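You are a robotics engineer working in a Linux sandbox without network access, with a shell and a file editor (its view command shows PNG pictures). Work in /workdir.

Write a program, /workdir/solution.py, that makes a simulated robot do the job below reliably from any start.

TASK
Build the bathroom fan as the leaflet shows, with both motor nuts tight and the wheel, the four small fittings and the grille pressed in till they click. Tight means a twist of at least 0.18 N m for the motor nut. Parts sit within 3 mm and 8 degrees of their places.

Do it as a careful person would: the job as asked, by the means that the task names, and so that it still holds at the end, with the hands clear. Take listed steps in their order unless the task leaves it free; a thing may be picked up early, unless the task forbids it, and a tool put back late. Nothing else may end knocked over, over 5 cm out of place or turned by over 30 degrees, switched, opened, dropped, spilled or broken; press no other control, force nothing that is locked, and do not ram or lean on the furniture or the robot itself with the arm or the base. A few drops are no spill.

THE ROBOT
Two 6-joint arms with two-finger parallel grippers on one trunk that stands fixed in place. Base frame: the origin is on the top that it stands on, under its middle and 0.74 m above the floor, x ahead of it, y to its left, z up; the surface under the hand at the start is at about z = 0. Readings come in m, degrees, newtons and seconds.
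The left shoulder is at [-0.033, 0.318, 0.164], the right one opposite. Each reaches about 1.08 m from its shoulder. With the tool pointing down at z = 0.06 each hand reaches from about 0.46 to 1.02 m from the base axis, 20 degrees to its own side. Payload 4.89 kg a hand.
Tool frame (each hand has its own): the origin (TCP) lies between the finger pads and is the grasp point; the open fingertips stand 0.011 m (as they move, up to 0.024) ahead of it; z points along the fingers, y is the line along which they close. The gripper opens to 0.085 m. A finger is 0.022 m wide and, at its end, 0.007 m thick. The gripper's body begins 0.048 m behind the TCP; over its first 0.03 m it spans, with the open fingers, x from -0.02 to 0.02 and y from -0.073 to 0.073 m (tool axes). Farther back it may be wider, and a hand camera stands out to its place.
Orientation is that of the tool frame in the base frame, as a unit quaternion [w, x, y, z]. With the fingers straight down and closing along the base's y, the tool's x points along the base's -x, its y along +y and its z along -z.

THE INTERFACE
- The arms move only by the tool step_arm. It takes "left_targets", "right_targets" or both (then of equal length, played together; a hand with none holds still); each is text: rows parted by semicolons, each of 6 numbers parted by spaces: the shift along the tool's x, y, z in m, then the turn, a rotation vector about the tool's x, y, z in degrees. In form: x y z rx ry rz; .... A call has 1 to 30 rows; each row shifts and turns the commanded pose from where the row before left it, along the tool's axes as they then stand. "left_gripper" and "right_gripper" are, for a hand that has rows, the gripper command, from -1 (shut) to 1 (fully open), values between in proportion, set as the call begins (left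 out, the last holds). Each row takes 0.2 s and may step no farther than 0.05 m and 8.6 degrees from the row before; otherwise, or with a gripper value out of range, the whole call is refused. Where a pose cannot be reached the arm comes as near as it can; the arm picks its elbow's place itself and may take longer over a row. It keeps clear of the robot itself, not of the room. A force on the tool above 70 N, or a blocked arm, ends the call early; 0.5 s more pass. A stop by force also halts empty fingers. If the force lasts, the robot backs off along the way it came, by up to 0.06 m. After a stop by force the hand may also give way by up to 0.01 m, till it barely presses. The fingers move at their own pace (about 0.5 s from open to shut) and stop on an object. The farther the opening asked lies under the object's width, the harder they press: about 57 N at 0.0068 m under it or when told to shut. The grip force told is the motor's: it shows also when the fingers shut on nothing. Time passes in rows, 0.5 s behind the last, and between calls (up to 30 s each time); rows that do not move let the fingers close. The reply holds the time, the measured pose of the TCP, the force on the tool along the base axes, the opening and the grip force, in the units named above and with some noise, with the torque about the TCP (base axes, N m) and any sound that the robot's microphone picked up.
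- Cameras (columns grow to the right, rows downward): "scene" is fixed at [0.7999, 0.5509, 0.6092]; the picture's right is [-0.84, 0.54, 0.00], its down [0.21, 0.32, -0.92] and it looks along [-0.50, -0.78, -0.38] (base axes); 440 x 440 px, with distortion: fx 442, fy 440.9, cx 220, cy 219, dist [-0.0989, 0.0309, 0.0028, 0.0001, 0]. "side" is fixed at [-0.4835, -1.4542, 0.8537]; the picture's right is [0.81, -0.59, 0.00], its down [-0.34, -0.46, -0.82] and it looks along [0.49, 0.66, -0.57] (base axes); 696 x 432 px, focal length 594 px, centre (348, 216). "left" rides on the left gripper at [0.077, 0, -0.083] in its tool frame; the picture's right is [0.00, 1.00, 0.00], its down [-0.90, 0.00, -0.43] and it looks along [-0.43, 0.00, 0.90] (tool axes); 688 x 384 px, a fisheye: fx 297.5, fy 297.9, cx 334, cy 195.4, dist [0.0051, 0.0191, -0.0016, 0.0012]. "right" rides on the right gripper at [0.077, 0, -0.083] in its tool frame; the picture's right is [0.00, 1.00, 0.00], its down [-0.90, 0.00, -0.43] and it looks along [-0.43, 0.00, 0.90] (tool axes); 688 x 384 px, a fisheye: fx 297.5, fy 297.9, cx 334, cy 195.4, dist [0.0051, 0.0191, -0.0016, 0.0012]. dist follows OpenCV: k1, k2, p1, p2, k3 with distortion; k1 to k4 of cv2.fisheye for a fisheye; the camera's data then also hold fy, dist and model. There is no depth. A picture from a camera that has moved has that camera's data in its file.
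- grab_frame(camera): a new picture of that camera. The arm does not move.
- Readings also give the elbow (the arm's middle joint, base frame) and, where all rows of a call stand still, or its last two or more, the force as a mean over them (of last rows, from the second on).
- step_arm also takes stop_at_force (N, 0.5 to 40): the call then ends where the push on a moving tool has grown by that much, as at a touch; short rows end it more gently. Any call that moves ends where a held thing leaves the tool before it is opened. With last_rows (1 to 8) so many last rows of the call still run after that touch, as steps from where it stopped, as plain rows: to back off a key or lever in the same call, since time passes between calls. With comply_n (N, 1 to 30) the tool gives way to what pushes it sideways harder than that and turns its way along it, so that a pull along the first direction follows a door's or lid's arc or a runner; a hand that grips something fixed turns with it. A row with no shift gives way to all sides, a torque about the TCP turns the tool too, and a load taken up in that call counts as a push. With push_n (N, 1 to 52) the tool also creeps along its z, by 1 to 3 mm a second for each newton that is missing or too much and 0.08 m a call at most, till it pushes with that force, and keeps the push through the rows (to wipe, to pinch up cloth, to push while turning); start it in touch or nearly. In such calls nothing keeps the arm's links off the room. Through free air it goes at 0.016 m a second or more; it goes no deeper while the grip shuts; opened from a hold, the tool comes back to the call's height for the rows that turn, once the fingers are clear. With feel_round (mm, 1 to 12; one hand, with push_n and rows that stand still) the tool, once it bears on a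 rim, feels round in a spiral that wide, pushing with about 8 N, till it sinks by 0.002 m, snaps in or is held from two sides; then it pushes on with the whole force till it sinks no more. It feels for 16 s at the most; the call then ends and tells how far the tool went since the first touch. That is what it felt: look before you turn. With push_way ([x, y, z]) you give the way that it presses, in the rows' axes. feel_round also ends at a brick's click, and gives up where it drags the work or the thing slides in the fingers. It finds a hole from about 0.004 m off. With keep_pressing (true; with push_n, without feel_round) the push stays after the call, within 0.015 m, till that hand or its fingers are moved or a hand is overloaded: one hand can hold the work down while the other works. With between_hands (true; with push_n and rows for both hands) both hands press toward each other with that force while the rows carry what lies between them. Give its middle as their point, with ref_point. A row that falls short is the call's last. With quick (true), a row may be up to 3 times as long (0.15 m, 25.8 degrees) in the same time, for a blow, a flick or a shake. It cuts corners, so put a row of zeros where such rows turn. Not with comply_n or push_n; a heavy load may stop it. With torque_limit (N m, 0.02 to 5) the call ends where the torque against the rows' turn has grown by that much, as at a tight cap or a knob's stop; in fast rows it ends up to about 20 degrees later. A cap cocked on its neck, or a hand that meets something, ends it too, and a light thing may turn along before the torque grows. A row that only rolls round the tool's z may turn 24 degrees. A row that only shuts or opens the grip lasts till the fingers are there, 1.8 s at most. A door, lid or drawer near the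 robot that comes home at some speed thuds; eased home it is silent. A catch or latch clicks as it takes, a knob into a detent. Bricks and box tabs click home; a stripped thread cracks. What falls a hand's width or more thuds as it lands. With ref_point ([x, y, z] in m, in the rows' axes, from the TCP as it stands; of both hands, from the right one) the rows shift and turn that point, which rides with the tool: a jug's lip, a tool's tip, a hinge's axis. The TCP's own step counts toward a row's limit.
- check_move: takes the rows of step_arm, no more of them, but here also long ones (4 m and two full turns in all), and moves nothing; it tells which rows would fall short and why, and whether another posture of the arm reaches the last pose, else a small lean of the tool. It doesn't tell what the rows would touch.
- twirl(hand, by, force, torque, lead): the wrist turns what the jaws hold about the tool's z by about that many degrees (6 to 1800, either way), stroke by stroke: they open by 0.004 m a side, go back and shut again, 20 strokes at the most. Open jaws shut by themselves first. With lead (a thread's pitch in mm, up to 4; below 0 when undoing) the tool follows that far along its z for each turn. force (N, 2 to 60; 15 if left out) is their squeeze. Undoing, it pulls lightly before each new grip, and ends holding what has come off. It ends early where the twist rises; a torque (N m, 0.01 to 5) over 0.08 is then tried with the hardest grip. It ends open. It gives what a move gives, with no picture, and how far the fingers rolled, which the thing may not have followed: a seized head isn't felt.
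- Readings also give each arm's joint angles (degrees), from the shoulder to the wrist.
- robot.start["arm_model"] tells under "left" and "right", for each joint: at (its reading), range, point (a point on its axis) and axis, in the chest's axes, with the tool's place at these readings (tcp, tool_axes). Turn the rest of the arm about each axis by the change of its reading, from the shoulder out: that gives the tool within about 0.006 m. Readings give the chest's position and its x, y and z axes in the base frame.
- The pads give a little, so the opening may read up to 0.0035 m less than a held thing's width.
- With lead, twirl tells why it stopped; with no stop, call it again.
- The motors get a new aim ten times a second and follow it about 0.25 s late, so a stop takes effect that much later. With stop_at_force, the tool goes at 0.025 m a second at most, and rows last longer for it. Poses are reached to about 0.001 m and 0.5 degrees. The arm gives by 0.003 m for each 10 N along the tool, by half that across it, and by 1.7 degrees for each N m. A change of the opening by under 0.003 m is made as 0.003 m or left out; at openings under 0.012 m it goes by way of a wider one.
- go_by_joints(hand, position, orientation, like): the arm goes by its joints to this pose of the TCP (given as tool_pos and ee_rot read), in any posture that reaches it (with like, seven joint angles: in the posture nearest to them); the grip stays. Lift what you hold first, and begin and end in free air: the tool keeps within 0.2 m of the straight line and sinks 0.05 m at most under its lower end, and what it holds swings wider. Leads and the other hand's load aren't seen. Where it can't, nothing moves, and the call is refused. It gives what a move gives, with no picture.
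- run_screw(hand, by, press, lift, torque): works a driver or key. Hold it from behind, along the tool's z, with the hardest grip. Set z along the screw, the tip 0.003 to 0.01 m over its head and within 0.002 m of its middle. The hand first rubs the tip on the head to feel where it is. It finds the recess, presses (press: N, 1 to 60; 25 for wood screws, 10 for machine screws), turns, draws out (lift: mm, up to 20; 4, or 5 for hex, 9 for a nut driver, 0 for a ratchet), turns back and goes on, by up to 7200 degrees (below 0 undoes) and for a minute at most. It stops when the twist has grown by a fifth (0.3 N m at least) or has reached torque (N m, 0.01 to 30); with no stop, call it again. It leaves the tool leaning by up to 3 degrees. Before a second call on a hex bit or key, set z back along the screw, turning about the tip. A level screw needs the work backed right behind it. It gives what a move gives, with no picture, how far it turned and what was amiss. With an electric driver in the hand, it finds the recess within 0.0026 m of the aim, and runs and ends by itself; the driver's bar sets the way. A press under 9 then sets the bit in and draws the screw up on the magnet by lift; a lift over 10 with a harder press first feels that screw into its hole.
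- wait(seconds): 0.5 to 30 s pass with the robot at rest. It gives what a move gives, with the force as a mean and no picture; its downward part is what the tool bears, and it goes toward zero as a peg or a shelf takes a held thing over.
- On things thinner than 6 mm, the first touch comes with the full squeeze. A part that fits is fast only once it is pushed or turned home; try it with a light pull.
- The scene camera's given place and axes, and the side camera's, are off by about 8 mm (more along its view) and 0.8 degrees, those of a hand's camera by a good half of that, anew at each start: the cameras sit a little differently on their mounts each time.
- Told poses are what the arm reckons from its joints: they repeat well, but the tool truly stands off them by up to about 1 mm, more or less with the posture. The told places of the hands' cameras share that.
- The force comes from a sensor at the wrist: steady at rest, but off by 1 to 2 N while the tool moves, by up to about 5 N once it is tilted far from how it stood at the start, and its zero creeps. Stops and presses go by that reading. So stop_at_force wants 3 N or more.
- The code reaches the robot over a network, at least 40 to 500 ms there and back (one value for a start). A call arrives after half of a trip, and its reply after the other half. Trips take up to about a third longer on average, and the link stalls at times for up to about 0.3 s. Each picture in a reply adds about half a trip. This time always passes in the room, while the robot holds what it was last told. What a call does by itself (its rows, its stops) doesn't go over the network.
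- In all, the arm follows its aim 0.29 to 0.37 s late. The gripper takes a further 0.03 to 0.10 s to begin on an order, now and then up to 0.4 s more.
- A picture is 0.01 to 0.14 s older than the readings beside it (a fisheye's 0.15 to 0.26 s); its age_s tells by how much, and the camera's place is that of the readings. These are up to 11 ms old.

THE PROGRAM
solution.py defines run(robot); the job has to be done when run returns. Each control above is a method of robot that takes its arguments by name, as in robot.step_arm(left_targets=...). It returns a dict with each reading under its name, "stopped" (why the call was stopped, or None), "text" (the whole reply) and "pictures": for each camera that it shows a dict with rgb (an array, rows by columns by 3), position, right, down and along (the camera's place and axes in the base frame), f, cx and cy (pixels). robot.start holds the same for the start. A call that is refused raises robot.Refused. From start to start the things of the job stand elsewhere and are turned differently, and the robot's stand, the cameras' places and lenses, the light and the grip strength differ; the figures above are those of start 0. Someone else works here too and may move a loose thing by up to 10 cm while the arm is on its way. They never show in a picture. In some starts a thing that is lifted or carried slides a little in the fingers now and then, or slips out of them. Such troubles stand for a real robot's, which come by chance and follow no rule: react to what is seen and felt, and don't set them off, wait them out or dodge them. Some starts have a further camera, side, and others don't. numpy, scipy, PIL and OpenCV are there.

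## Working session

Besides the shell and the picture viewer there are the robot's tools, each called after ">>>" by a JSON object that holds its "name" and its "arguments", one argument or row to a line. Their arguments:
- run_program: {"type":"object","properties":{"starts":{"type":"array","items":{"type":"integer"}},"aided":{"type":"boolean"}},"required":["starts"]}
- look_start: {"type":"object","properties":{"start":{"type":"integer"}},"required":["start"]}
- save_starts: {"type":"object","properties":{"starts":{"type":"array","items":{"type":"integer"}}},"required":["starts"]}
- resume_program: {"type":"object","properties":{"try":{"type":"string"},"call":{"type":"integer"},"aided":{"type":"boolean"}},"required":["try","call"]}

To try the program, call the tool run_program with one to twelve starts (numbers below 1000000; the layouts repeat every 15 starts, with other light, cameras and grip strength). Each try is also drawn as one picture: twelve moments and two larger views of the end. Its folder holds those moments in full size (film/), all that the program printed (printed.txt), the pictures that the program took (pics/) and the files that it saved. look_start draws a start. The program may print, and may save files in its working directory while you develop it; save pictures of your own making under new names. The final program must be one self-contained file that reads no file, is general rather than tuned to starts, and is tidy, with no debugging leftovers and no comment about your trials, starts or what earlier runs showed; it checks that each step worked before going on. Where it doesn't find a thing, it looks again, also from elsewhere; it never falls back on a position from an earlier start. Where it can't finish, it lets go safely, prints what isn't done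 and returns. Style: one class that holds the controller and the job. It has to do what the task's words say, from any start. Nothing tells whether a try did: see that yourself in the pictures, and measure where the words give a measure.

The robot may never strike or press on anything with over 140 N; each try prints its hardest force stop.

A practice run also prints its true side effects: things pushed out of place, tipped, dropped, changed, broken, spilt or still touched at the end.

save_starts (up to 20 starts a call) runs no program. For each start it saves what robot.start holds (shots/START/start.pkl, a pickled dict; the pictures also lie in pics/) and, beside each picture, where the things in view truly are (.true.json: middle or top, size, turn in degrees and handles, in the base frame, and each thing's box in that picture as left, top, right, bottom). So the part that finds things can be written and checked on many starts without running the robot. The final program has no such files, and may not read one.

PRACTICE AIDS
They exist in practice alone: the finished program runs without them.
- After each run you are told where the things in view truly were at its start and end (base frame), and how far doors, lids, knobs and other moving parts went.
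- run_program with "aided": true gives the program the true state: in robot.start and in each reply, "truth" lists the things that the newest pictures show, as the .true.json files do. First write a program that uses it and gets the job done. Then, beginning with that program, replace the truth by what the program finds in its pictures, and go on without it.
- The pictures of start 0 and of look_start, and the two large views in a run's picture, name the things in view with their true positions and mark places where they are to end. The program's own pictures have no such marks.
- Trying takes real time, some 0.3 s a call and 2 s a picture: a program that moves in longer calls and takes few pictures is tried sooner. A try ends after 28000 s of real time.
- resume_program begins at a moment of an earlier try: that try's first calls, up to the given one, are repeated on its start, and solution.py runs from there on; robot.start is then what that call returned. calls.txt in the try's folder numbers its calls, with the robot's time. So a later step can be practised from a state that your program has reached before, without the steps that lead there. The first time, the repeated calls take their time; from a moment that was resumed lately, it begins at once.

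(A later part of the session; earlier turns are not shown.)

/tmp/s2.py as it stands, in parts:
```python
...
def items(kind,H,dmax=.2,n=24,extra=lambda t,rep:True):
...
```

>>> {"name": "run_program", "arguments": {
  "starts": [103,104,105,106,107,108,109,110,111,112,113,114],
  "aided": false
}}

```text
start 103: the program ran to its end; ended at 924 s after 505 calls; force stops 0; side effects: none; picture: runs/035_start103/film.png
truly, at the start (base frame, m): fan housing middle [0.315, -0.605, 0.041], turned -17.0 degrees; motor mount middle [0.156, -0.316, 0.006], turned 145.0 degrees; fan motor middle [0.325, -0.855, 0.038], turned -90.0 degrees; motor mount middle [0.285, -0.133, 0.006], turned -116.0 degrees; duct collar middle [0.41, -0.951, 0.051], turned -88.0 degrees; motor nut middle [0.16, -0.148, 0.008], turned -167.0 degrees; motor capacitor middle [0.325, -0.982, 0.025], turned -90.0 degrees; motor nut middle [0.246, -0.371, 0.014], turned 171.0 degrees; blower wheel middle [0.432, -0.825, 0.019], turned -90.0 degrees; fan grille middle [0.383, -0.3, 0.023], turned -90.0 degrees; fan receptacle middle [0.232, -0.825, 0.016], turned 119.0 degrees; cable gland middle [0.156, -0.889, 0.014], turned 56.0 degrees; humidity sensor middle [0.268, -0.967, 0.016], turned -110.0 degrees; fan parts board middle [0.35, -0.89, 0.006], turned -90.0 degrees; orange crew t-shirt middle [0.192, 0.143, 0.044], its own corners (two of the hem, then the upper outer ends) [[0.098, 0.135, 0.003], [0.202, 0.162, 0.002], [0.111, 0.014, 0.012], [0.123, 0.202, 0.001]], the middle of its top edge [0.302, 0.111, 0.004], 12% lying open; fan grille board middle [0.35, -0.3, 0.006], turned -90.0 degrees
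truly, at the end (base frame, m): fan housing middle [0.315, -0.604, 0.041], turned -17.0 degrees; motor mount middle [0.251, -0.585, 0.026], turned 113.0 degrees; fan motor middle [0.31, -0.603, 0.04], turned -17.0 degrees; motor mount middle [0.37, -0.621, 0.026], turned 152.0 degrees; duct collar middle [0.427, -0.638, 0.048], turned -17.0 degrees; motor nut middle [0.37, -0.621, 0.042], turned 168.0 degrees; motor capacitor middle [0.274, -0.518, 0.059], turned -97.0 degrees; motor nut middle [0.251, -0.585, 0.042], turned 130.0 degrees; blower wheel middle [0.31, -0.603, 0.067], turned -109.0 degrees; fan grille middle [0.31, -0.603, 0.092], turned 163.0 degrees; fan receptacle middle [0.233, -0.653, 0.055], turned -17.0 degrees; cable gland middle [0.348, -0.687, 0.054], turned 13.0 degrees; humidity sensor middle [0.388, -0.553, 0.056], turned -17.0 degrees; fan parts board middle [0.35, -0.89, 0.006], turned -90.0 degrees; fan leaflet middle [0.627, -0.459, 0.133], turned -87.0 degrees; fan grille board middle [0.35, -0.3, 0.006], turned -90.0 degrees
The fan is built.

start 104: the program ran to its end; ended at 1097 s after 576 calls; force stops 0; side effects: none; picture: runs/035_start104/film.png
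truly, at the start (base frame, m): fan housing middle [0.317, -0.598, 0.041], turned -40.0 degrees; motor mount middle [0.134, -0.251, 0.006], turned -34.0 degrees; fan motor middle [0.325, -0.855, 0.038], turned -90.0 degrees; motor mount middle [0.271, -0.141, 0.006], turned 92.0 degrees; duct collar middle [0.432, -0.959, 0.051], turned -90.0 degrees; motor nut middle [0.187, -0.163, 0.008], turned -77.0 degrees; motor capacitor middle [0.325, -0.982, 0.025], turned -90.0 degrees; motor nut middle [0.233, -0.39, 0.014], turned -90.0 degrees; blower wheel middle [0.432, -0.825, 0.019], turned -90.0 degrees; fan grille middle [0.372, -0.302, 0.023], turned 0.0 degrees; fan receptacle middle [0.242, -0.805, 0.021], turned -90.0 degrees; cable gland middle [0.13, -0.985, 0.014], turned 30.0 degrees; humidity sensor middle [0.264, -1.0, 0.016], turned 168.0 degrees; fan parts board middle [0.35, -0.89, 0.006], turned -90.0 degrees; orange crew t-shirt middle [0.192, 0.143, 0.044], its own corners (two of the hem, then the upper outer ends) [[0.098, 0.135, 0.003], [0.202, 0.162, 0.002], [0.111, 0.014, 0.012], [0.123, 0.202, 0.001]], the middle of its top edge [0.302, 0.111, 0.004], 12% lying open; fan grille board middle [0.35, -0.3, 0.006], turned -90.0 degrees
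truly, at the end (base frame, m): fan housing middle [0.318, -0.597, 0.041], turned -40.0 degrees; motor mount middle [0.363, -0.634, 0.026], turned 55.0 degrees; fan motor middle [0.313, -0.594, 0.04], turned -40.0 degrees; motor mount middle [0.267, -0.555, 0.026], turned 52.0 degrees; duct collar middle [0.409, -0.672, 0.048], turned -40.0 degrees; motor nut middle [0.267, -0.555, 0.042], turned -114.0 degrees; motor capacitor middle [0.313, -0.502, 0.059], turned -100.0 degrees; motor nut middle [0.362, -0.634, 0.042], turned -179.0 degrees; blower wheel middle [0.313, -0.594, 0.067], turned -86.0 degrees; fan grille middle [0.315, -0.594, 0.092], turned -39.0 degrees; fan receptacle middle [0.224, -0.61, 0.055], turned -39.0 degrees; cable gland middle [0.316, -0.686, 0.054], turned 7.0 degrees; humidity sensor middle [0.405, -0.578, 0.056], turned 140.0 degrees; fan leaflet middle [0.629, -0.613, 0.133], turned -91.0 degrees; fan grille board middle [0.35, -0.3, 0.006], turned -90.0 degrees; fan parts board middle [0.35, -0.89, 0.006], turned -90.0 degrees
mount 1: it does not sit in the fingers as it should
wheel: it has left the fingers
collar: it has left the fingers
The fan is built.

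start 105: the program ran to its end; ended at 871 s after 519 calls; force stops 0; side effects: none; picture: runs/035_start105/film.png
truly, at the start (base frame, m): fan housing middle [0.35, -0.568, 0.041], turned -86.0 degrees; motor mount middle [0.095, -0.319, 0.006], turned -152.0 degrees; fan motor middle [0.325, -0.855, 0.038], turned -90.0 degrees; motor mount middle [0.083, -0.178, 0.006], turned 159.0 degrees; duct collar middle [0.44, -0.949, 0.051], turned -124.0 degrees; motor nut middle [0.265, -0.13, 0.008], turned -90.0 degrees; motor capacitor middle [0.308, -0.976, 0.019], turned -60.0 degrees; motor nut middle [0.233, -0.373, 0.014], turned 159.0 degrees; blower wheel middle [0.432, -0.825, 0.019], turned -90.0 degrees; fan grille middle [0.383, -0.3, 0.023], turned -90.0 degrees; fan receptacle middle [0.242, -0.805, 0.021], turned -90.0 degrees; cable gland middle [0.147, -0.971, 0.014], turned 29.0 degrees; humidity sensor middle [0.242, -0.97, 0.022], turned -90.0 degrees; fan parts board middle [0.35, -0.89, 0.006], turned -90.0 degrees; orange crew t-shirt middle [0.192, 0.143, 0.044], its own corners (two of the hem, then the upper outer ends) [[0.098, 0.135, 0.003], [0.202, 0.162, 0.002], [0.111, 0.014, 0.012], [0.123, 0.202, 0.001]], the middle of its top edge [0.302, 0.111, 0.004], 12% lying open; fan grille board middle [0.35, -0.3, 0.006], turned -90.0 degrees
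truly, at the end (base frame, m): fan housing middle [0.349, -0.567, 0.041], turned -86.0 degrees; motor mount middle [0.345, -0.501, 0.026], turned -134.0 degrees; fan motor middle [0.349, -0.563, 0.04], turned -86.0 degrees; motor mount middle [0.353, -0.624, 0.026], turned 28.0 degrees; duct collar middle [0.357, -0.685, 0.048], turned -86.0 degrees; motor nut middle [0.345, -0.501, 0.042], turned -138.0 degrees; motor capacitor middle [0.416, -0.498, 0.059], turned -15.0 degrees; motor nut middle [0.353, -0.625, 0.042], turned 50.0 degrees; blower wheel middle [0.349, -0.563, 0.067], turned -86.0 degrees; fan grille middle [0.349, -0.563, 0.092], turned -86.0 degrees; fan receptacle middle [0.275, -0.507, 0.055], turned -86.0 degrees; cable gland middle [0.283, -0.627, 0.054], turned 78.0 degrees; humidity sensor middle [0.423, -0.618, 0.056], turned -86.0 degrees; fan leaflet middle [0.618, -0.555, 0.133], turned -89.0 degrees; fan grille board middle [0.35, -0.3, 0.006], turned -90.0 degrees; fan parts board middle [0.35, -0.89, 0.006], turned -90.0 degrees
The fan is built.

start 106: the program ran to its end; ended at 1069 s after 623 calls; force stops 0; side effects: none; picture: runs/035_start106/film.png
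truly, at the start (base frame, m): fan housing middle [0.355, -0.613, 0.041], turned -82.0 degrees; motor mount middle [0.096, -0.297, 0.006], turned 83.0 degrees; fan motor middle [0.329, -0.859, 0.038], turned -88.0 degrees; motor mount middle [0.271, -0.143, 0.006], turned -10.0 degrees; duct collar middle [0.44, -0.959, 0.051], turned -88.0 degrees; motor nut middle [0.186, -0.282, 0.008], turned -165.0 degrees; motor capacitor middle [0.348, -1.008, 0.019], turned 153.0 degrees; motor nut middle [0.233, -0.39, 0.014], turned -90.0 degrees; blower wheel middle [0.435, -0.825, 0.019], turned -88.0 degrees; fan grille middle [0.383, -0.3, 0.023], turned -90.0 degrees; fan receptacle middle [0.263, -0.815, 0.016], turned -142.0 degrees; cable gland middle [0.117, -0.946, 0.014], turned 61.0 degrees; humidity sensor middle [0.251, -0.978, 0.022], turned -88.0 degrees; fan grille board middle [0.35, -0.3, 0.006], turned -90.0 degrees; fan parts board middle [0.356, -0.893, 0.006], turned -88.0 degrees; orange crew t-shirt middle [0.192, 0.143, 0.044], its own corners (two of the hem, then the upper outer ends) [[0.098, 0.135, 0.003], [0.202, 0.162, 0.002], [0.111, 0.014, 0.012], [0.123, 0.202, 0.001]], the middle of its top edge [0.302, 0.111, 0.004], 12% lying open
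truly, at the end (base frame, m): fan housing middle [0.355, -0.612, 0.041], turned -82.0 degrees; motor mount middle [0.363, -0.67, 0.026], turned 91.0 degrees; fan motor middle [0.354, -0.608, 0.04], turned -82.0 degrees; motor mount middle [0.345, -0.546, 0.026], turned -152.0 degrees; duct collar middle [0.371, -0.729, 0.048], turned -82.0 degrees; motor nut middle [0.346, -0.547, 0.042], turned 89.0 degrees; motor capacitor middle [0.416, -0.539, 0.059], turned -47.0 degrees; motor nut middle [0.363, -0.669, 0.042], turned 152.0 degrees; blower wheel middle [0.354, -0.608, 0.067], turned -95.0 degrees; fan grille middle [0.355, -0.608, 0.092], turned -82.0 degrees; fan receptacle middle [0.277, -0.558, 0.055], turned -82.0 degrees; cable gland middle [0.294, -0.677, 0.054], turned 114.0 degrees; humidity sensor middle [0.432, -0.658, 0.056], turned -82.0 degrees; fan leaflet middle [0.629, -0.576, 0.133], turned -92.0 degrees; fan parts board middle [0.356, -0.893, 0.006], turned -88.0 degrees; fan grille board middle [0.352, -0.3, 0.006], turned -90.0 degrees
mount 2: it has left the fingers
mount 2: it has left the fingers
The fan is built.

start 107: the program ran to its end; ended at 882 s after 591 calls; force stops 0; side effects: none; picture: runs/035_start107/film.png
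truly, at the start (base frame, m): fan housing middle [0.348, -0.606, 0.041], turned -94.0 degrees; motor mount middle [0.284, -0.141, 0.006], turned -20.0 degrees; fan motor middle [0.332, -0.846, 0.038], turned 93.0 degrees; motor mount middle [0.241, -0.147, 0.006], turned -10.0 degrees; duct collar middle [0.427, -0.976, 0.051], turned 1.0 degrees; motor nut middle [0.221, -0.195, 0.014], turned 149.0 degrees; motor capacitor middle [0.371, -1.005, 0.019], turned 128.0 degrees; motor nut middle [0.241, -0.358, 0.014], turned -84.0 degrees; blower wheel middle [0.43, -0.833, 0.019], turned -87.0 degrees; fan grille middle [0.383, -0.3, 0.023], turned -90.0 degrees; fan receptacle middle [0.251, -0.796, 0.016], turned 68.0 degrees; cable gland middle [0.217, -0.92, 0.02], turned -57.0 degrees; humidity sensor middle [0.249, -0.989, 0.022], turned -87.0 degrees; fan parts board middle [0.352, -0.903, 0.006], turned -87.0 degrees; fan grille board middle [0.35, -0.3, 0.006], turned -90.0 degrees
truly, at the end (base frame, m): fan housing middle [0.348, -0.605, 0.041], turned -94.0 degrees; motor mount middle [0.344, -0.662, 0.026], turned -24.0 degrees; fan motor middle [0.348, -0.601, 0.04], turned 86.0 degrees; motor mount middle [0.353, -0.539, 0.026], turned 172.0 degrees; duct collar middle [0.339, -0.722, 0.048], turned -94.0 degrees; motor nut middle [0.353, -0.539, 0.042], turned 71.0 degrees; motor capacitor middle [0.422, -0.546, 0.058], turned 158.0 degrees; motor nut middle [0.343, -0.663, 0.042], turned 143.0 degrees; blower wheel middle [0.348, -0.601, 0.067], turned -71.0 degrees; fan grille middle [0.348, -0.601, 0.092], turned -94.0 degrees; fan receptacle middle [0.283, -0.536, 0.055], turned 85.0 degrees; cable gland middle [0.274, -0.655, 0.054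], turned -2.0 degrees; humidity sensor middle [0.413, -0.666, 0.056], turned -94.0 degrees; fan leaflet middle [0.629, -0.569, 0.133], turned -92.0 degrees; fan grille board middle [0.35, -0.3, 0.006], turned -90.0 degrees; fan parts board middle [0.352, -0.903, 0.006], turned -87.0 degrees
wheel: it has left the fingers
grille: it has left the fingers
The fan is built.

start 108: the program ran to its end; ended at 895 s after 557 calls; force stops 0; side effects: none; picture: runs/035_start108/film.png
truly, at the start (base frame, m): fan housing middle [0.334, -0.601, 0.041], turned 24.0 degrees; motor mount middle [0.139, -0.232, 0.006], turned 101.0 degrees; fan motor middle [0.325, -0.855, 0.038], turned -90.0 degrees; motor mount middle [0.254, -0.141, 0.006], turned -61.0 degrees; duct collar middle [0.453, -0.975, 0.051], turned 70.0 degrees; motor nut middle [0.185, -0.312, 0.008], turned 155.0 degrees; motor capacitor middle [0.344, -0.981, 0.019], turned 123.0 degrees; motor nut middle [0.233, -0.39, 0.014], turned -90.0 degrees; blower wheel middle [0.432, -0.825, 0.019], turned -90.0 degrees; fan grille middle [0.383, -0.3, 0.023], turned -90.0 degrees; fan receptacle middle [0.242, -0.805, 0.021], turned -90.0 degrees; cable gland middle [0.128, -0.917, 0.014], turned -32.0 degrees; humidity sensor middle [0.28, -0.97, 0.016], turned -90.0 degrees; fan parts board middle [0.35, -0.89, 0.006], turned -90.0 degrees; fan grille board middle [0.35, -0.3, 0.006], turned -90.0 degrees
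truly, at the end (base frame, m): fan housing middle [0.333, -0.601, 0.041], turned 23.0 degrees; motor mount middle [0.387, -0.579, 0.026], turned 57.0 degrees; fan motor middle [0.329, -0.604, 0.04], turned 24.0 degrees; motor mount middle [0.273, -0.628, 0.026], turned -127.0 degrees; duct collar middle [0.442, -0.555, 0.048], turned 23.0 degrees; motor nut middle [0.273, -0.628, 0.042], turned 137.0 degrees; motor capacitor middle [0.247, -0.563, 0.059], turned -108.0 degrees; motor nut middle [0.387, -0.579, 0.042], turned -112.0 degrees; blower wheel middle [0.329, -0.604, 0.067], turned -98.0 degrees; fan grille middle [0.33, -0.603, 0.092], turned -157.0 degrees; fan receptacle middle [0.302, -0.691, 0.055], turned -156.0 degrees; cable gland middle [0.412, -0.644, 0.054], turned -37.0 degrees; humidity sensor middle [0.357, -0.515, 0.056], turned 23.0 degrees; fan leaflet middle [0.623, -0.565, 0.133], turned -89.0 degrees; fan parts board middle [0.35, -0.89, 0.006], turned -90.0 degrees; fan grille board middle [0.352, -0.3, 0.006], turned -90.0 degrees
motor: it has left the fingers
The fan is built.

start 109: the program ran to its end; ended at 936 s after 541 calls; force stops 0; side effects: none; picture: runs/035_start109/film.png
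truly, at the start (base frame, m): fan housing middle [0.304, -0.58, 0.041], turned 168.0 degrees; motor mount middle [0.245, -0.334, 0.012], turned -18.0 degrees; fan motor middle [0.325, -0.855, 0.038], turned -90.0 degrees; motor mount middle [0.271, -0.143, 0.006], turned 65.0 degrees; duct collar middle [0.423, -0.99, 0.051], turned -67.0 degrees; motor nut middle [0.081, -0.28, 0.008], turned -176.0 degrees; motor capacitor middle [0.281, -0.985, 0.019], turned 47.0 degrees; motor nut middle [0.233, -0.39, 0.014], turned -90.0 degrees; blower wheel middle [0.436, -0.81, 0.019], turned 101.0 degrees; fan grille middle [0.383, -0.3, 0.023], turned -90.0 degrees; fan receptacle middle [0.272, -0.808, 0.016], turned -57.0 degrees; cable gland middle [0.132, -0.864, 0.014], turned -53.0 degrees; humidity sensor middle [0.242, -0.97, 0.022], turned -90.0 degrees; fan parts board middle [0.35, -0.89, 0.006], turned -90.0 degrees; orange crew t-shirt middle [0.192, 0.143, 0.044], its own corners (two of the hem, then the upper outer ends) [[0.098, 0.135, 0.003], [0.202, 0.162, 0.002], [0.111, 0.014, 0.012], [0.123, 0.202, 0.001]], the middle of its top edge [0.302, 0.111, 0.004], 12% lying open; fan grille board middle [0.35, -0.3, 0.006], turned -90.0 degrees
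truly, at the end (base frame, m): fan housing middle [0.304, -0.579, 0.041], turned 168.0 degrees; motor mount middle [0.368, -0.592, 0.026], turned -60.0 degrees; fan motor middle [0.307, -0.58, 0.04], turned -12.0 degrees; motor mount middle [0.247, -0.566, 0.026], turned -51.0 degrees; duct collar middle [0.188, -0.554, 0.048], turned 168.0 degrees; motor nut middle [0.247, -0.567, 0.042], turned 53.0 degrees; motor capacitor middle [0.351, -0.661, 0.059], turned -77.0 degrees; motor nut middle [0.368, -0.593, 0.042], turned 159.0 degrees; blower wheel middle [0.307, -0.58, 0.067], turned 103.0 degrees; fan grille middle [0.308, -0.58, 0.092], turned 168.0 degrees; fan receptacle middle [0.381, -0.524, 0.055], turned -12.0 degrees; cable gland middle [0.264, -0.499, 0.054], turned -80.0 degrees; humidity sensor middle [0.234, -0.635, 0.056], turned 168.0 degrees; fan leaflet middle [0.627, -0.593, 0.133], turned -91.0 degrees; fan grille board middle [0.35, -0.3, 0.006], turned -90.0 degrees; fan parts board middle [0.35, -0.89, 0.006], turned -90.0 degrees
The fan is built.

start 110: the program ran to its end; ended at 1033 s after 591 calls; force stops 0; side effects: none; picture: runs/035_start110/film.png
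truly, at the start (base frame, m): fan housing middle [0.355, -0.595, 0.041], turned 150.0 degrees; motor mount middle [0.126, -0.295, 0.006], turned 92.0 degrees; fan motor middle [0.325, -0.855, 0.038], turned -90.0 degrees; motor mount middle [0.265, -0.147, 0.006], turned 105.0 degrees; duct collar middle [0.438, -0.96, 0.051], turned 27.0 degrees; motor nut middle [0.065, -0.302, 0.008], turned -29.0 degrees; motor capacitor middle [0.355, -0.982, 0.019], turned 118.0 degrees; motor nut middle [0.233, -0.39, 0.014], turned -90.0 degrees; blower wheel middle [0.432, -0.825, 0.019], turned -90.0 degrees; fan grille middle [0.383, -0.3, 0.023], turned -90.0 degrees; fan receptacle middle [0.303, -0.972, 0.016], turned 24.0 degrees; cable gland middle [0.229, -0.902, 0.02], turned -171.0 degrees; humidity sensor middle [0.242, -0.97, 0.022], turned -90.0 degrees; fan parts board middle [0.35, -0.89, 0.006], turned -90.0 degrees; fan grille board middle [0.35, -0.3, 0.006], turned -90.0 degrees
truly, at the end (base frame, m): fan housing middle [0.354, -0.595, 0.041], turned 150.0 degrees; motor mount middle [0.304, -0.567, 0.026], turned 15.0 degrees; fan motor middle [0.357, -0.597, 0.04], turned -30.0 degrees; motor mount middle [0.411, -0.628, 0.026], turned -14.0 degrees; duct collar middle [0.251, -0.537, 0.048], turned 150.0 degrees; motor nut middle [0.304, -0.567, 0.042], turned -27.0 degrees; motor capacitor middle [0.375, -0.688, 0.059], turned 49.0 degrees; motor nut middle [0.411, -0.628, 0.042], turned 156.0 degrees; blower wheel middle [0.357, -0.597, 0.067], turned -90.0 degrees; fan grille middle [0.358, -0.597, 0.092], turned 150.0 degrees; fan receptacle middle [0.444, -0.566, 0.055], turned -29.0 degrees; cable gland middle [0.34, -0.507, 0.054],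 turned 129.0 degrees; humidity sensor middle [0.271, -0.628, 0.056], turned 150.0 degrees; fan leaflet middle [0.621, -0.584, 0.133], turned -90.0 degrees; fan parts board middle [0.35, -0.89, 0.006], turned -90.0 degrees; fan grille board middle [0.35, -0.3, 0.006], turned -90.0 degrees
mount 2: it does not sit in the fingers as it should
The fan is built.

start 111: the program ran to its end; ended at 973 s after 551 calls; force stops 0; side effects: none; picture: runs/035_start111/film.png
truly, at the start (base frame, m): fan housing middle [0.357, -0.603, 0.041], turned 151.0 degrees; motor mount middle [0.097, -0.281, 0.006], turned -108.0 degrees; fan motor middle [0.325, -0.855, 0.038], turned -90.0 degrees; motor mount middle [0.216, -0.136, 0.006], turned 100.0 degrees; duct collar middle [0.416, -0.974, 0.051], turned 1.0 degrees; motor nut middle [0.063, -0.194, 0.008], turned 177.0 degrees; motor capacitor middle [0.334, -1.004, 0.019], turned 40.0 degrees; motor nut middle [0.233, -0.39, 0.014], turned -90.0 degrees; blower wheel middle [0.434, -0.859, 0.019], turned 92.0 degrees; fan grille middle [0.383, -0.3, 0.023], turned -90.0 degrees; fan receptacle middle [0.242, -0.805, 0.021], turned -90.0 degrees; cable gland middle [0.169, -0.895, 0.014], turned -75.0 degrees; humidity sensor middle [0.25, -1.003, 0.016], turned 1.0 degrees; fan parts board middle [0.35, -0.89, 0.006], turned -90.0 degrees
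truly, at the end (base frame, m): fan housing middle [0.357, -0.602, 0.041], turned 151.0 degrees; motor mount middle [0.307, -0.573, 0.026], turned 178.0 degrees; fan motor middle [0.359, -0.603, 0.04], turned -28.0 degrees; motor mount middle [0.414, -0.633, 0.026], turned -5.0 degrees; duct collar middle [0.254, -0.544, 0.048], turned 151.0 degrees; motor nut middle [0.306, -0.574, 0.042], turned 110.0 degrees; motor capacitor middle [0.379, -0.694, 0.059], turned -92.0 degrees; motor nut middle [0.414, -0.634, 0.042], turned -158.0 degrees; blower wheel middle [0.359, -0.603, 0.067], turned 93.0 degrees; fan grille middle [0.36, -0.604, 0.092], turned 151.0 degrees; fan receptacle middle [0.447, -0.572, 0.055], turned 151.0 degrees; cable gland middle [0.342, -0.514, 0.054], turned -135.0 degrees; humidity sensor middle [0.274, -0.636, 0.056], turned -29.0 degrees; fan leaflet middle [0.629, -0.557, 0.133], turned -92.0 degrees; fan parts board middle [0.35, -0.89, 0.006], turned -90.0 degrees; fan grille board middle [0.35, -0.3, 0.006], turned -90.0 degrees
nut 2: it has left the fingers
The fan is built.

start 112: the program ran to its end; ended at 957 s after 576 calls; force stops 0; side effects: none; picture: runs/035_start112/film.png
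truly, at the start (base frame, m): fan housing middle [0.368, -0.596, 0.041], turned -88.0 degrees; motor mount middle [0.16, -0.139, 0.006], turned 84.0 degrees; fan motor middle [0.325, -0.855, 0.038], turned -90.0 degrees; motor mount middle [0.253, -0.135, 0.006], turned 65.0 degrees; duct collar middle [0.408, -0.93, 0.051], turned 94.0 degrees; motor nut middle [0.19, -0.278, 0.01], turned 24.0 degrees; motor capacitor middle [0.284, -0.966, 0.019], turned 117.0 degrees; motor nut middle [0.232, -0.394, 0.014], turned -90.0 degrees; blower wheel middle [0.432, -0.825, 0.019], turned -90.0 degrees; fan grille middle [0.383, -0.305, 0.023], turned -90.0 degrees; fan receptacle middle [0.24, -0.791, 0.016], turned 76.0 degrees; cable gland middle [0.15, -0.845, 0.014], turned 135.0 degrees; humidity sensor middle [0.242, -0.97, 0.022], turned -90.0 degrees; fan parts board middle [0.35, -0.89, 0.006], turned -90.0 degrees; orange crew t-shirt middle [0.192, 0.143, 0.044], its own corners (two of the hem, then the upper outer ends) [[0.098, 0.135, 0.003], [0.202, 0.162, 0.002], [0.111, 0.014, 0.012], [0.123, 0.202, 0.001]], the middle of its top edge [0.302, 0.111, 0.004], 12% lying open; fan grille board middle [0.35, -0.305, 0.006], turned -90.0 degrees
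truly, at the end (base frame, m): fan housing middle [0.367, -0.595, 0.041], turned -88.0 degrees; motor mount middle [0.37, -0.652, 0.026], turned 11.0 degrees; fan motor middle [0.367, -0.591, 0.04], turned -88.0 degrees; motor mount middle [0.364, -0.528, 0.026], turned -91.0 degrees; duct collar middle [0.372, -0.713, 0.048], turned -88.0 degrees; motor nut middle [0.37, -0.653, 0.042], turned -108.0 degrees; motor capacitor middle [0.435, -0.528, 0.059], turned 156.0 degrees; motor nut middle [0.365, -0.529, 0.042], turned 141.0 degrees; blower wheel middle [0.367, -0.591, 0.067], turned -88.0 degrees; fan grille middle [0.367, -0.591, 0.092], turned -88.0 degrees; fan receptacle middle [0.295, -0.534, 0.055], turned 93.0 degrees; cable gland middle [0.3, -0.653, 0.054], turned -178.0 degrees; humidity sensor middle [0.439, -0.648, 0.056], turned -88.0 degrees; fan leaflet middle [0.626, -0.557, 0.133], turned -93.0 degrees; fan grille board middle [0.352, -0.305, 0.006], turned -91.0 degrees; fan parts board middle [0.35, -0.89, 0.006], turned -90.0 degrees
grille: it has left the fingers
The fan is built.

start 113: the program ran to its end; ended at 952 s after 546 calls; force stops 0; side effects: none; picture: runs/035_start113/film.png
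truly, at the start (base frame, m): fan housing middle [0.319, -0.634, 0.041], turned 93.0 degrees; motor mount middle [0.092, -0.248, 0.006], turned 128.0 degrees; fan motor middle [0.325, -0.855, 0.038], turned -90.0 degrees; motor mount middle [0.129, -0.181, 0.006], turned 92.0 degrees; duct collar middle [0.419, -0.972, 0.051], turned -66.0 degrees; motor nut middle [0.165, -0.306, 0.008], turned 6.0 degrees; motor capacitor middle [0.325, -0.982, 0.025], turned -90.0 degrees; motor nut middle [0.233, -0.39, 0.014], turned -90.0 degrees; blower wheel middle [0.432, -0.825, 0.019], turned -90.0 degrees; fan grille middle [0.383, -0.3, 0.023], turned -90.0 degrees; fan receptacle middle [0.272, -0.806, 0.016], turned -85.0 degrees; cable gland middle [0.155, -0.863, 0.014], turned 138.0 degrees; humidity sensor middle [0.272, -0.969, 0.016], turned -158.0 degrees; fan parts board middle [0.35, -0.89, 0.006], turned -90.0 degrees; orange crew t-shirt middle [0.192, 0.143, 0.044], its own corners (two of the hem, then the upper outer ends) [[0.098, 0.135, 0.003], [0.202, 0.162, 0.002], [0.111, 0.014, 0.012], [0.123, 0.202, 0.001]], the middle of its top edge [0.302, 0.111, 0.004], 12% lying open; fan grille board middle [0.35, -0.3, 0.006], turned -90.0 degrees
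truly, at the end (base frame, m): fan housing middle [0.318, -0.634, 0.041], turned 93.0 degrees; motor mount middle [0.314, -0.576, 0.026], turned -20.0 degrees; fan motor middle [0.317, -0.637, 0.04], turned -87.0 degrees; motor mount middle [0.32, -0.699, 0.026], turned -86.0 degrees; duct collar middle [0.312, -0.516, 0.048], turned 93.0 degrees; motor nut middle [0.321, -0.7, 0.042], turned -138.0 degrees; motor capacitor middle [0.251, -0.702, 0.059], turned -73.0 degrees; motor nut middle [0.315, -0.576, 0.042], turned 130.0 degrees; blower wheel middle [0.317, -0.637, 0.067], turned -102.0 degrees; fan grille middle [0.318, -0.638, 0.092], turned -87.0 degrees; fan receptacle middle [0.391, -0.695, 0.055], turned 92.0 degrees; cable gland middle [0.385, -0.575, 0.054], turned -175.0 degrees; humidity sensor middle [0.245, -0.581, 0.056], turned -87.0 degrees; fan parts board middle [0.35, -0.89, 0.006], turned -90.0 degrees; fan leaflet middle [0.624, -0.547, 0.133], turned -87.0 degrees; orange crew t-shirt middle [0.192, 0.143, 0.044], its own corners (two of the hem, then the upper outer ends) [[0.098, 0.135, 0.003], [0.202, 0.162, 0.002], [0.111, 0.014, 0.012], [0.123, 0.202, 0.001]], the middle of its top edge [0.302, 0.111, 0.004], 12% lying open
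The fan is built.

start 114: the program ran to its end; ended at 867 s after 579 calls; force stops 0; side effects: none; picture: runs/035_start114/film.png
truly, at the start (base frame, m): fan housing middle [0.349, -0.59, 0.041], turned 76.0 degrees; motor mount middle [0.292, -0.14, 0.006], turned 68.0 degrees; fan motor middle [0.325, -0.855, 0.038], turned -90.0 degrees; motor mount middle [0.139, -0.148, 0.006], turned 96.0 degrees; duct collar middle [0.406, -0.951, 0.051], turned 144.0 degrees; motor nut middle [0.087, -0.268, 0.008], turned -43.0 degrees; motor capacitor middle [0.29, -0.987, 0.019], turned 123.0 degrees; motor nut middle [0.233, -0.39, 0.014], turned -90.0 degrees; blower wheel middle [0.432, -0.825, 0.019], turned -90.0 degrees; fan grille middle [0.383, -0.3, 0.023], turned -90.0 degrees; fan receptacle middle [0.269, -0.779, 0.016], turned -178.0 degrees; cable gland middle [0.066, -0.941, 0.014], turned 150.0 degrees; humidity sensor middle [0.242, -0.97, 0.022], turned -90.0 degrees; fan parts board middle [0.35, -0.89, 0.006], turned -90.0 degrees; orange crew t-shirt middle [0.192, 0.143, 0.044], its own corners (two of the hem, then the upper outer ends) [[0.098, 0.135, 0.003], [0.202, 0.162, 0.002], [0.111, 0.014, 0.012], [0.123, 0.202, 0.001]], the middle of its top edge [0.302, 0.111, 0.004], 12% lying open; fan grille board middle [0.35, -0.3, 0.006], turned -90.0 degrees
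truly, at the end (base frame, m): fan housing middle [0.349, -0.589, 0.041], turned 75.0 degrees; motor mount middle [0.364, -0.533, 0.026], turned 54.0 degrees; fan motor middle [0.347, -0.594, 0.04], turned -105.0 degrees; motor mount middle [0.332, -0.653, 0.026], turned -83.0 degrees; duct collar middle [0.379, -0.475, 0.048], turned 75.0 degrees; motor nut middle [0.332, -0.654, 0.042], turned 98.0 degrees; motor capacitor middle [0.265, -0.634, 0.058], turned 140.0 degrees; motor nut middle [0.363, -0.534, 0.042], turned 171.0 degrees; blower wheel middle [0.347, -0.594, 0.067], turned -90.0 degrees; fan grille middle [0.348, -0.594, 0.092], turned -105.0 degrees; fan receptacle middle [0.4, -0.669, 0.055], turned 75.0 degrees; cable gland middle [0.431, -0.553, 0.054], turned -173.0 degrees; humidity sensor middle [0.295, -0.518, 0.056], turned -105.0 degrees; fan leaflet middle [0.63, -0.616, 0.133], turned -92.0 degrees; fan grille board middle [0.35, -0.3, 0.006], turned -90.0 degrees; fan parts board middle [0.35, -0.89, 0.006], turned -90.0 degrees
nut 2: it does not sit in the fingers as it should
The fan is built.
```

```bash
cd /workdir; cat > /tmp/chk.py <<'EOF'
import numpy as np
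# true end places from the run's reply (mm, degrees): housing, mounts, motor, nuts, wheel, gland, receptacle, sensor, capacitor, collar, grille
D={103:[(315,-604,-17),(251,-585),(370,-621),(310,-603,-17),(370,-621),(251,-585),(310,-603),(348,-687),(233,-653,-17),(388,-553,-17),(274,-518),(427,-638,-17),(310,-603,163)],
104:[(318,-597,-40),(363,-634),(267,-555),(313,-594,-40),(267,-555),(362,-634),(313,-594),(316,-686),(224,-610,-39),(405,-578,140),(313,-502),(409,-672,-40),(315,-594,-39)],
105:[(349,-567,-86),(345,-501),(353,-624),(349,-563,-86),(345,-501),(353,-625),(349,-563),(283,-627),(275,-507,-86),(423,-618,-86),(416,-498),(357,-685,-86),(349,-563,-86)],
106:[(355,-612,-82),(363,-670),(345,-546),(354,-608,-82),(346,-547),(363,-669),(354,-608),(294,-677),(277,-558,-82),(432,-658,-82),(416,-539),(371,-729,-82),(355,-608,-82)],
107:[(348,-605,-94),(344,-662),(353,-539),(348,-601,86),(353,-539),(343,-663),(348,-601),(274,-655),(283,-536,85),(413,-666,-94),(422,-546),(339,-722,-94),(348,-601,-94)],
108:[(333,-601,23),(387,-579),(273,-628),(329,-604,24),(273,-628),(387,-579),(329,-604),(412,-644),(302,-691,-156),(357,-515,23),(247,-563),(442,-555,23),(330,-603,-157)],
109:[(304,-579,168),(368,-592),(247,-566),(307,-580,-12),(247,-567),(368,-593),(307,-580),(264,-499),(381,-524,-12),(234,-635,168),(351,-661),(188,-554,168),(308,-580,168)],
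110:[(354,-595,150),(304,-567),(411,-628),(357,-597,-30),(304,-567),(411,-628),(357,-597),(340,-507),(444,-566,-29),(271,-628,150),(375,-688),(251,-537,150),(358,-597,150)],
111:[(357,-602,151),(307,-573),(414,-633),(359,-603,-28),(306,-574),(414,-634),(359,-603),(342,-514),(447,-572,151),(274,-636,-29),(379,-694),(254,-544,151),(360,-604,151)],
112:[(367,-595,-88),(370,-652),(364,-528),(367,-591,-88),(370,-653),(365,-529),(367,-591),(300,-653),(295,-534,93),(439,-648,-88),(435,-528),(372,-713,-88),(367,-591,-88)],
113:[(318,-634,93),(314,-576),(320,-699),(317,-637,-87),(321,-700),(315,-576),(317,-637),(385,-575),(391,-695,92),(245,-581,-87),(251,-702),(312,-516,93),(318,-638,-87)],
114:[(349,-589,75),(364,-533),(332,-653),(347,-594,-105),(332,-654),(363,-534),(347,-594),(431,-553),(400,-669,75),(295,-518,-105),(265,-634),(379,-475,75),(348,-594,-105)]}
S=[[(62,0),(-62,0)]]*2+[[(0,0)]]+[[(62,0),(-62,0)]]*2+[[(0,0)],[(60,-70)],[(-60,-70)],[(60,70)],[(-60,70)],[(122.3,0)],[(0,0)]]
for k,v in D.items():
    a=np.radians(v[0][2]);R=np.array([[np.cos(a),-np.sin(a)],[np.sin(a),np.cos(a)]]);o=np.array(v[0][:2])-R@[4.5,0]
    e=[min(np.linalg.norm(R.T@(np.array(p[:2])-o)-s) for s in ss) for p,ss in zip(v[1:],S)]
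    t=[abs((p[2]-v[0][2]+90)%180-90) for p in v[1:] if len(p)>2]
    print(k,'worst offset %.1f mm, worst turn %d deg'%(max(e),max(t)))
EOF
python3 /tmp/chk.py; md5sum solution.py runs/035_start103/solution.py
```

```text
103 worst offset 0.9 mm, worst turn 0 deg
104 worst offset 1.6 mm, worst turn 1 deg
105 worst offset 1.7 mm, worst turn 0 deg
106 worst offset 1.1 mm, worst turn 0 deg
107 worst offset 1.2 mm, worst turn 1 deg
108 worst offset 1.6 mm, worst turn 1 deg
109 worst offset 1.5 mm, worst turn 0 deg
110 worst offset 1.3 mm, worst turn 1 deg
111 worst offset 2.3 mm, worst turn 1 deg
112 worst offset 1.1 mm, worst turn 1 deg
113 worst offset 2.0 mm, worst turn 1 deg
114 worst offset 1.1 mm, worst turn 0 deg
ed870a6872467e196d7a57fdcdc83bd5  solution.py
ed870a6872467e196d7a57fdcdc83bd5  runs/035_start103/solution.py
```

View /workdir/runs/035_start104/film.png

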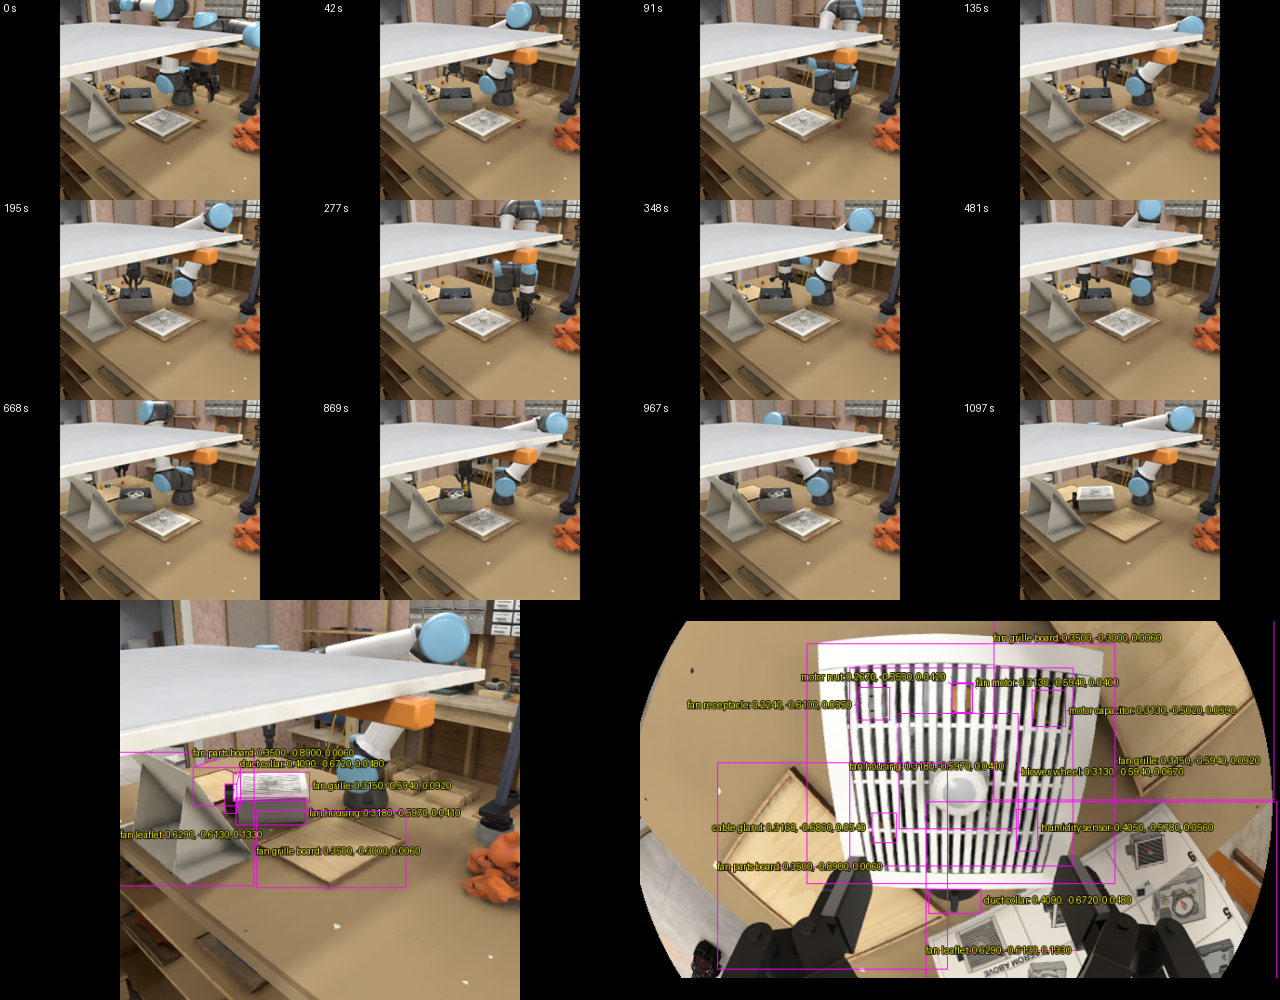

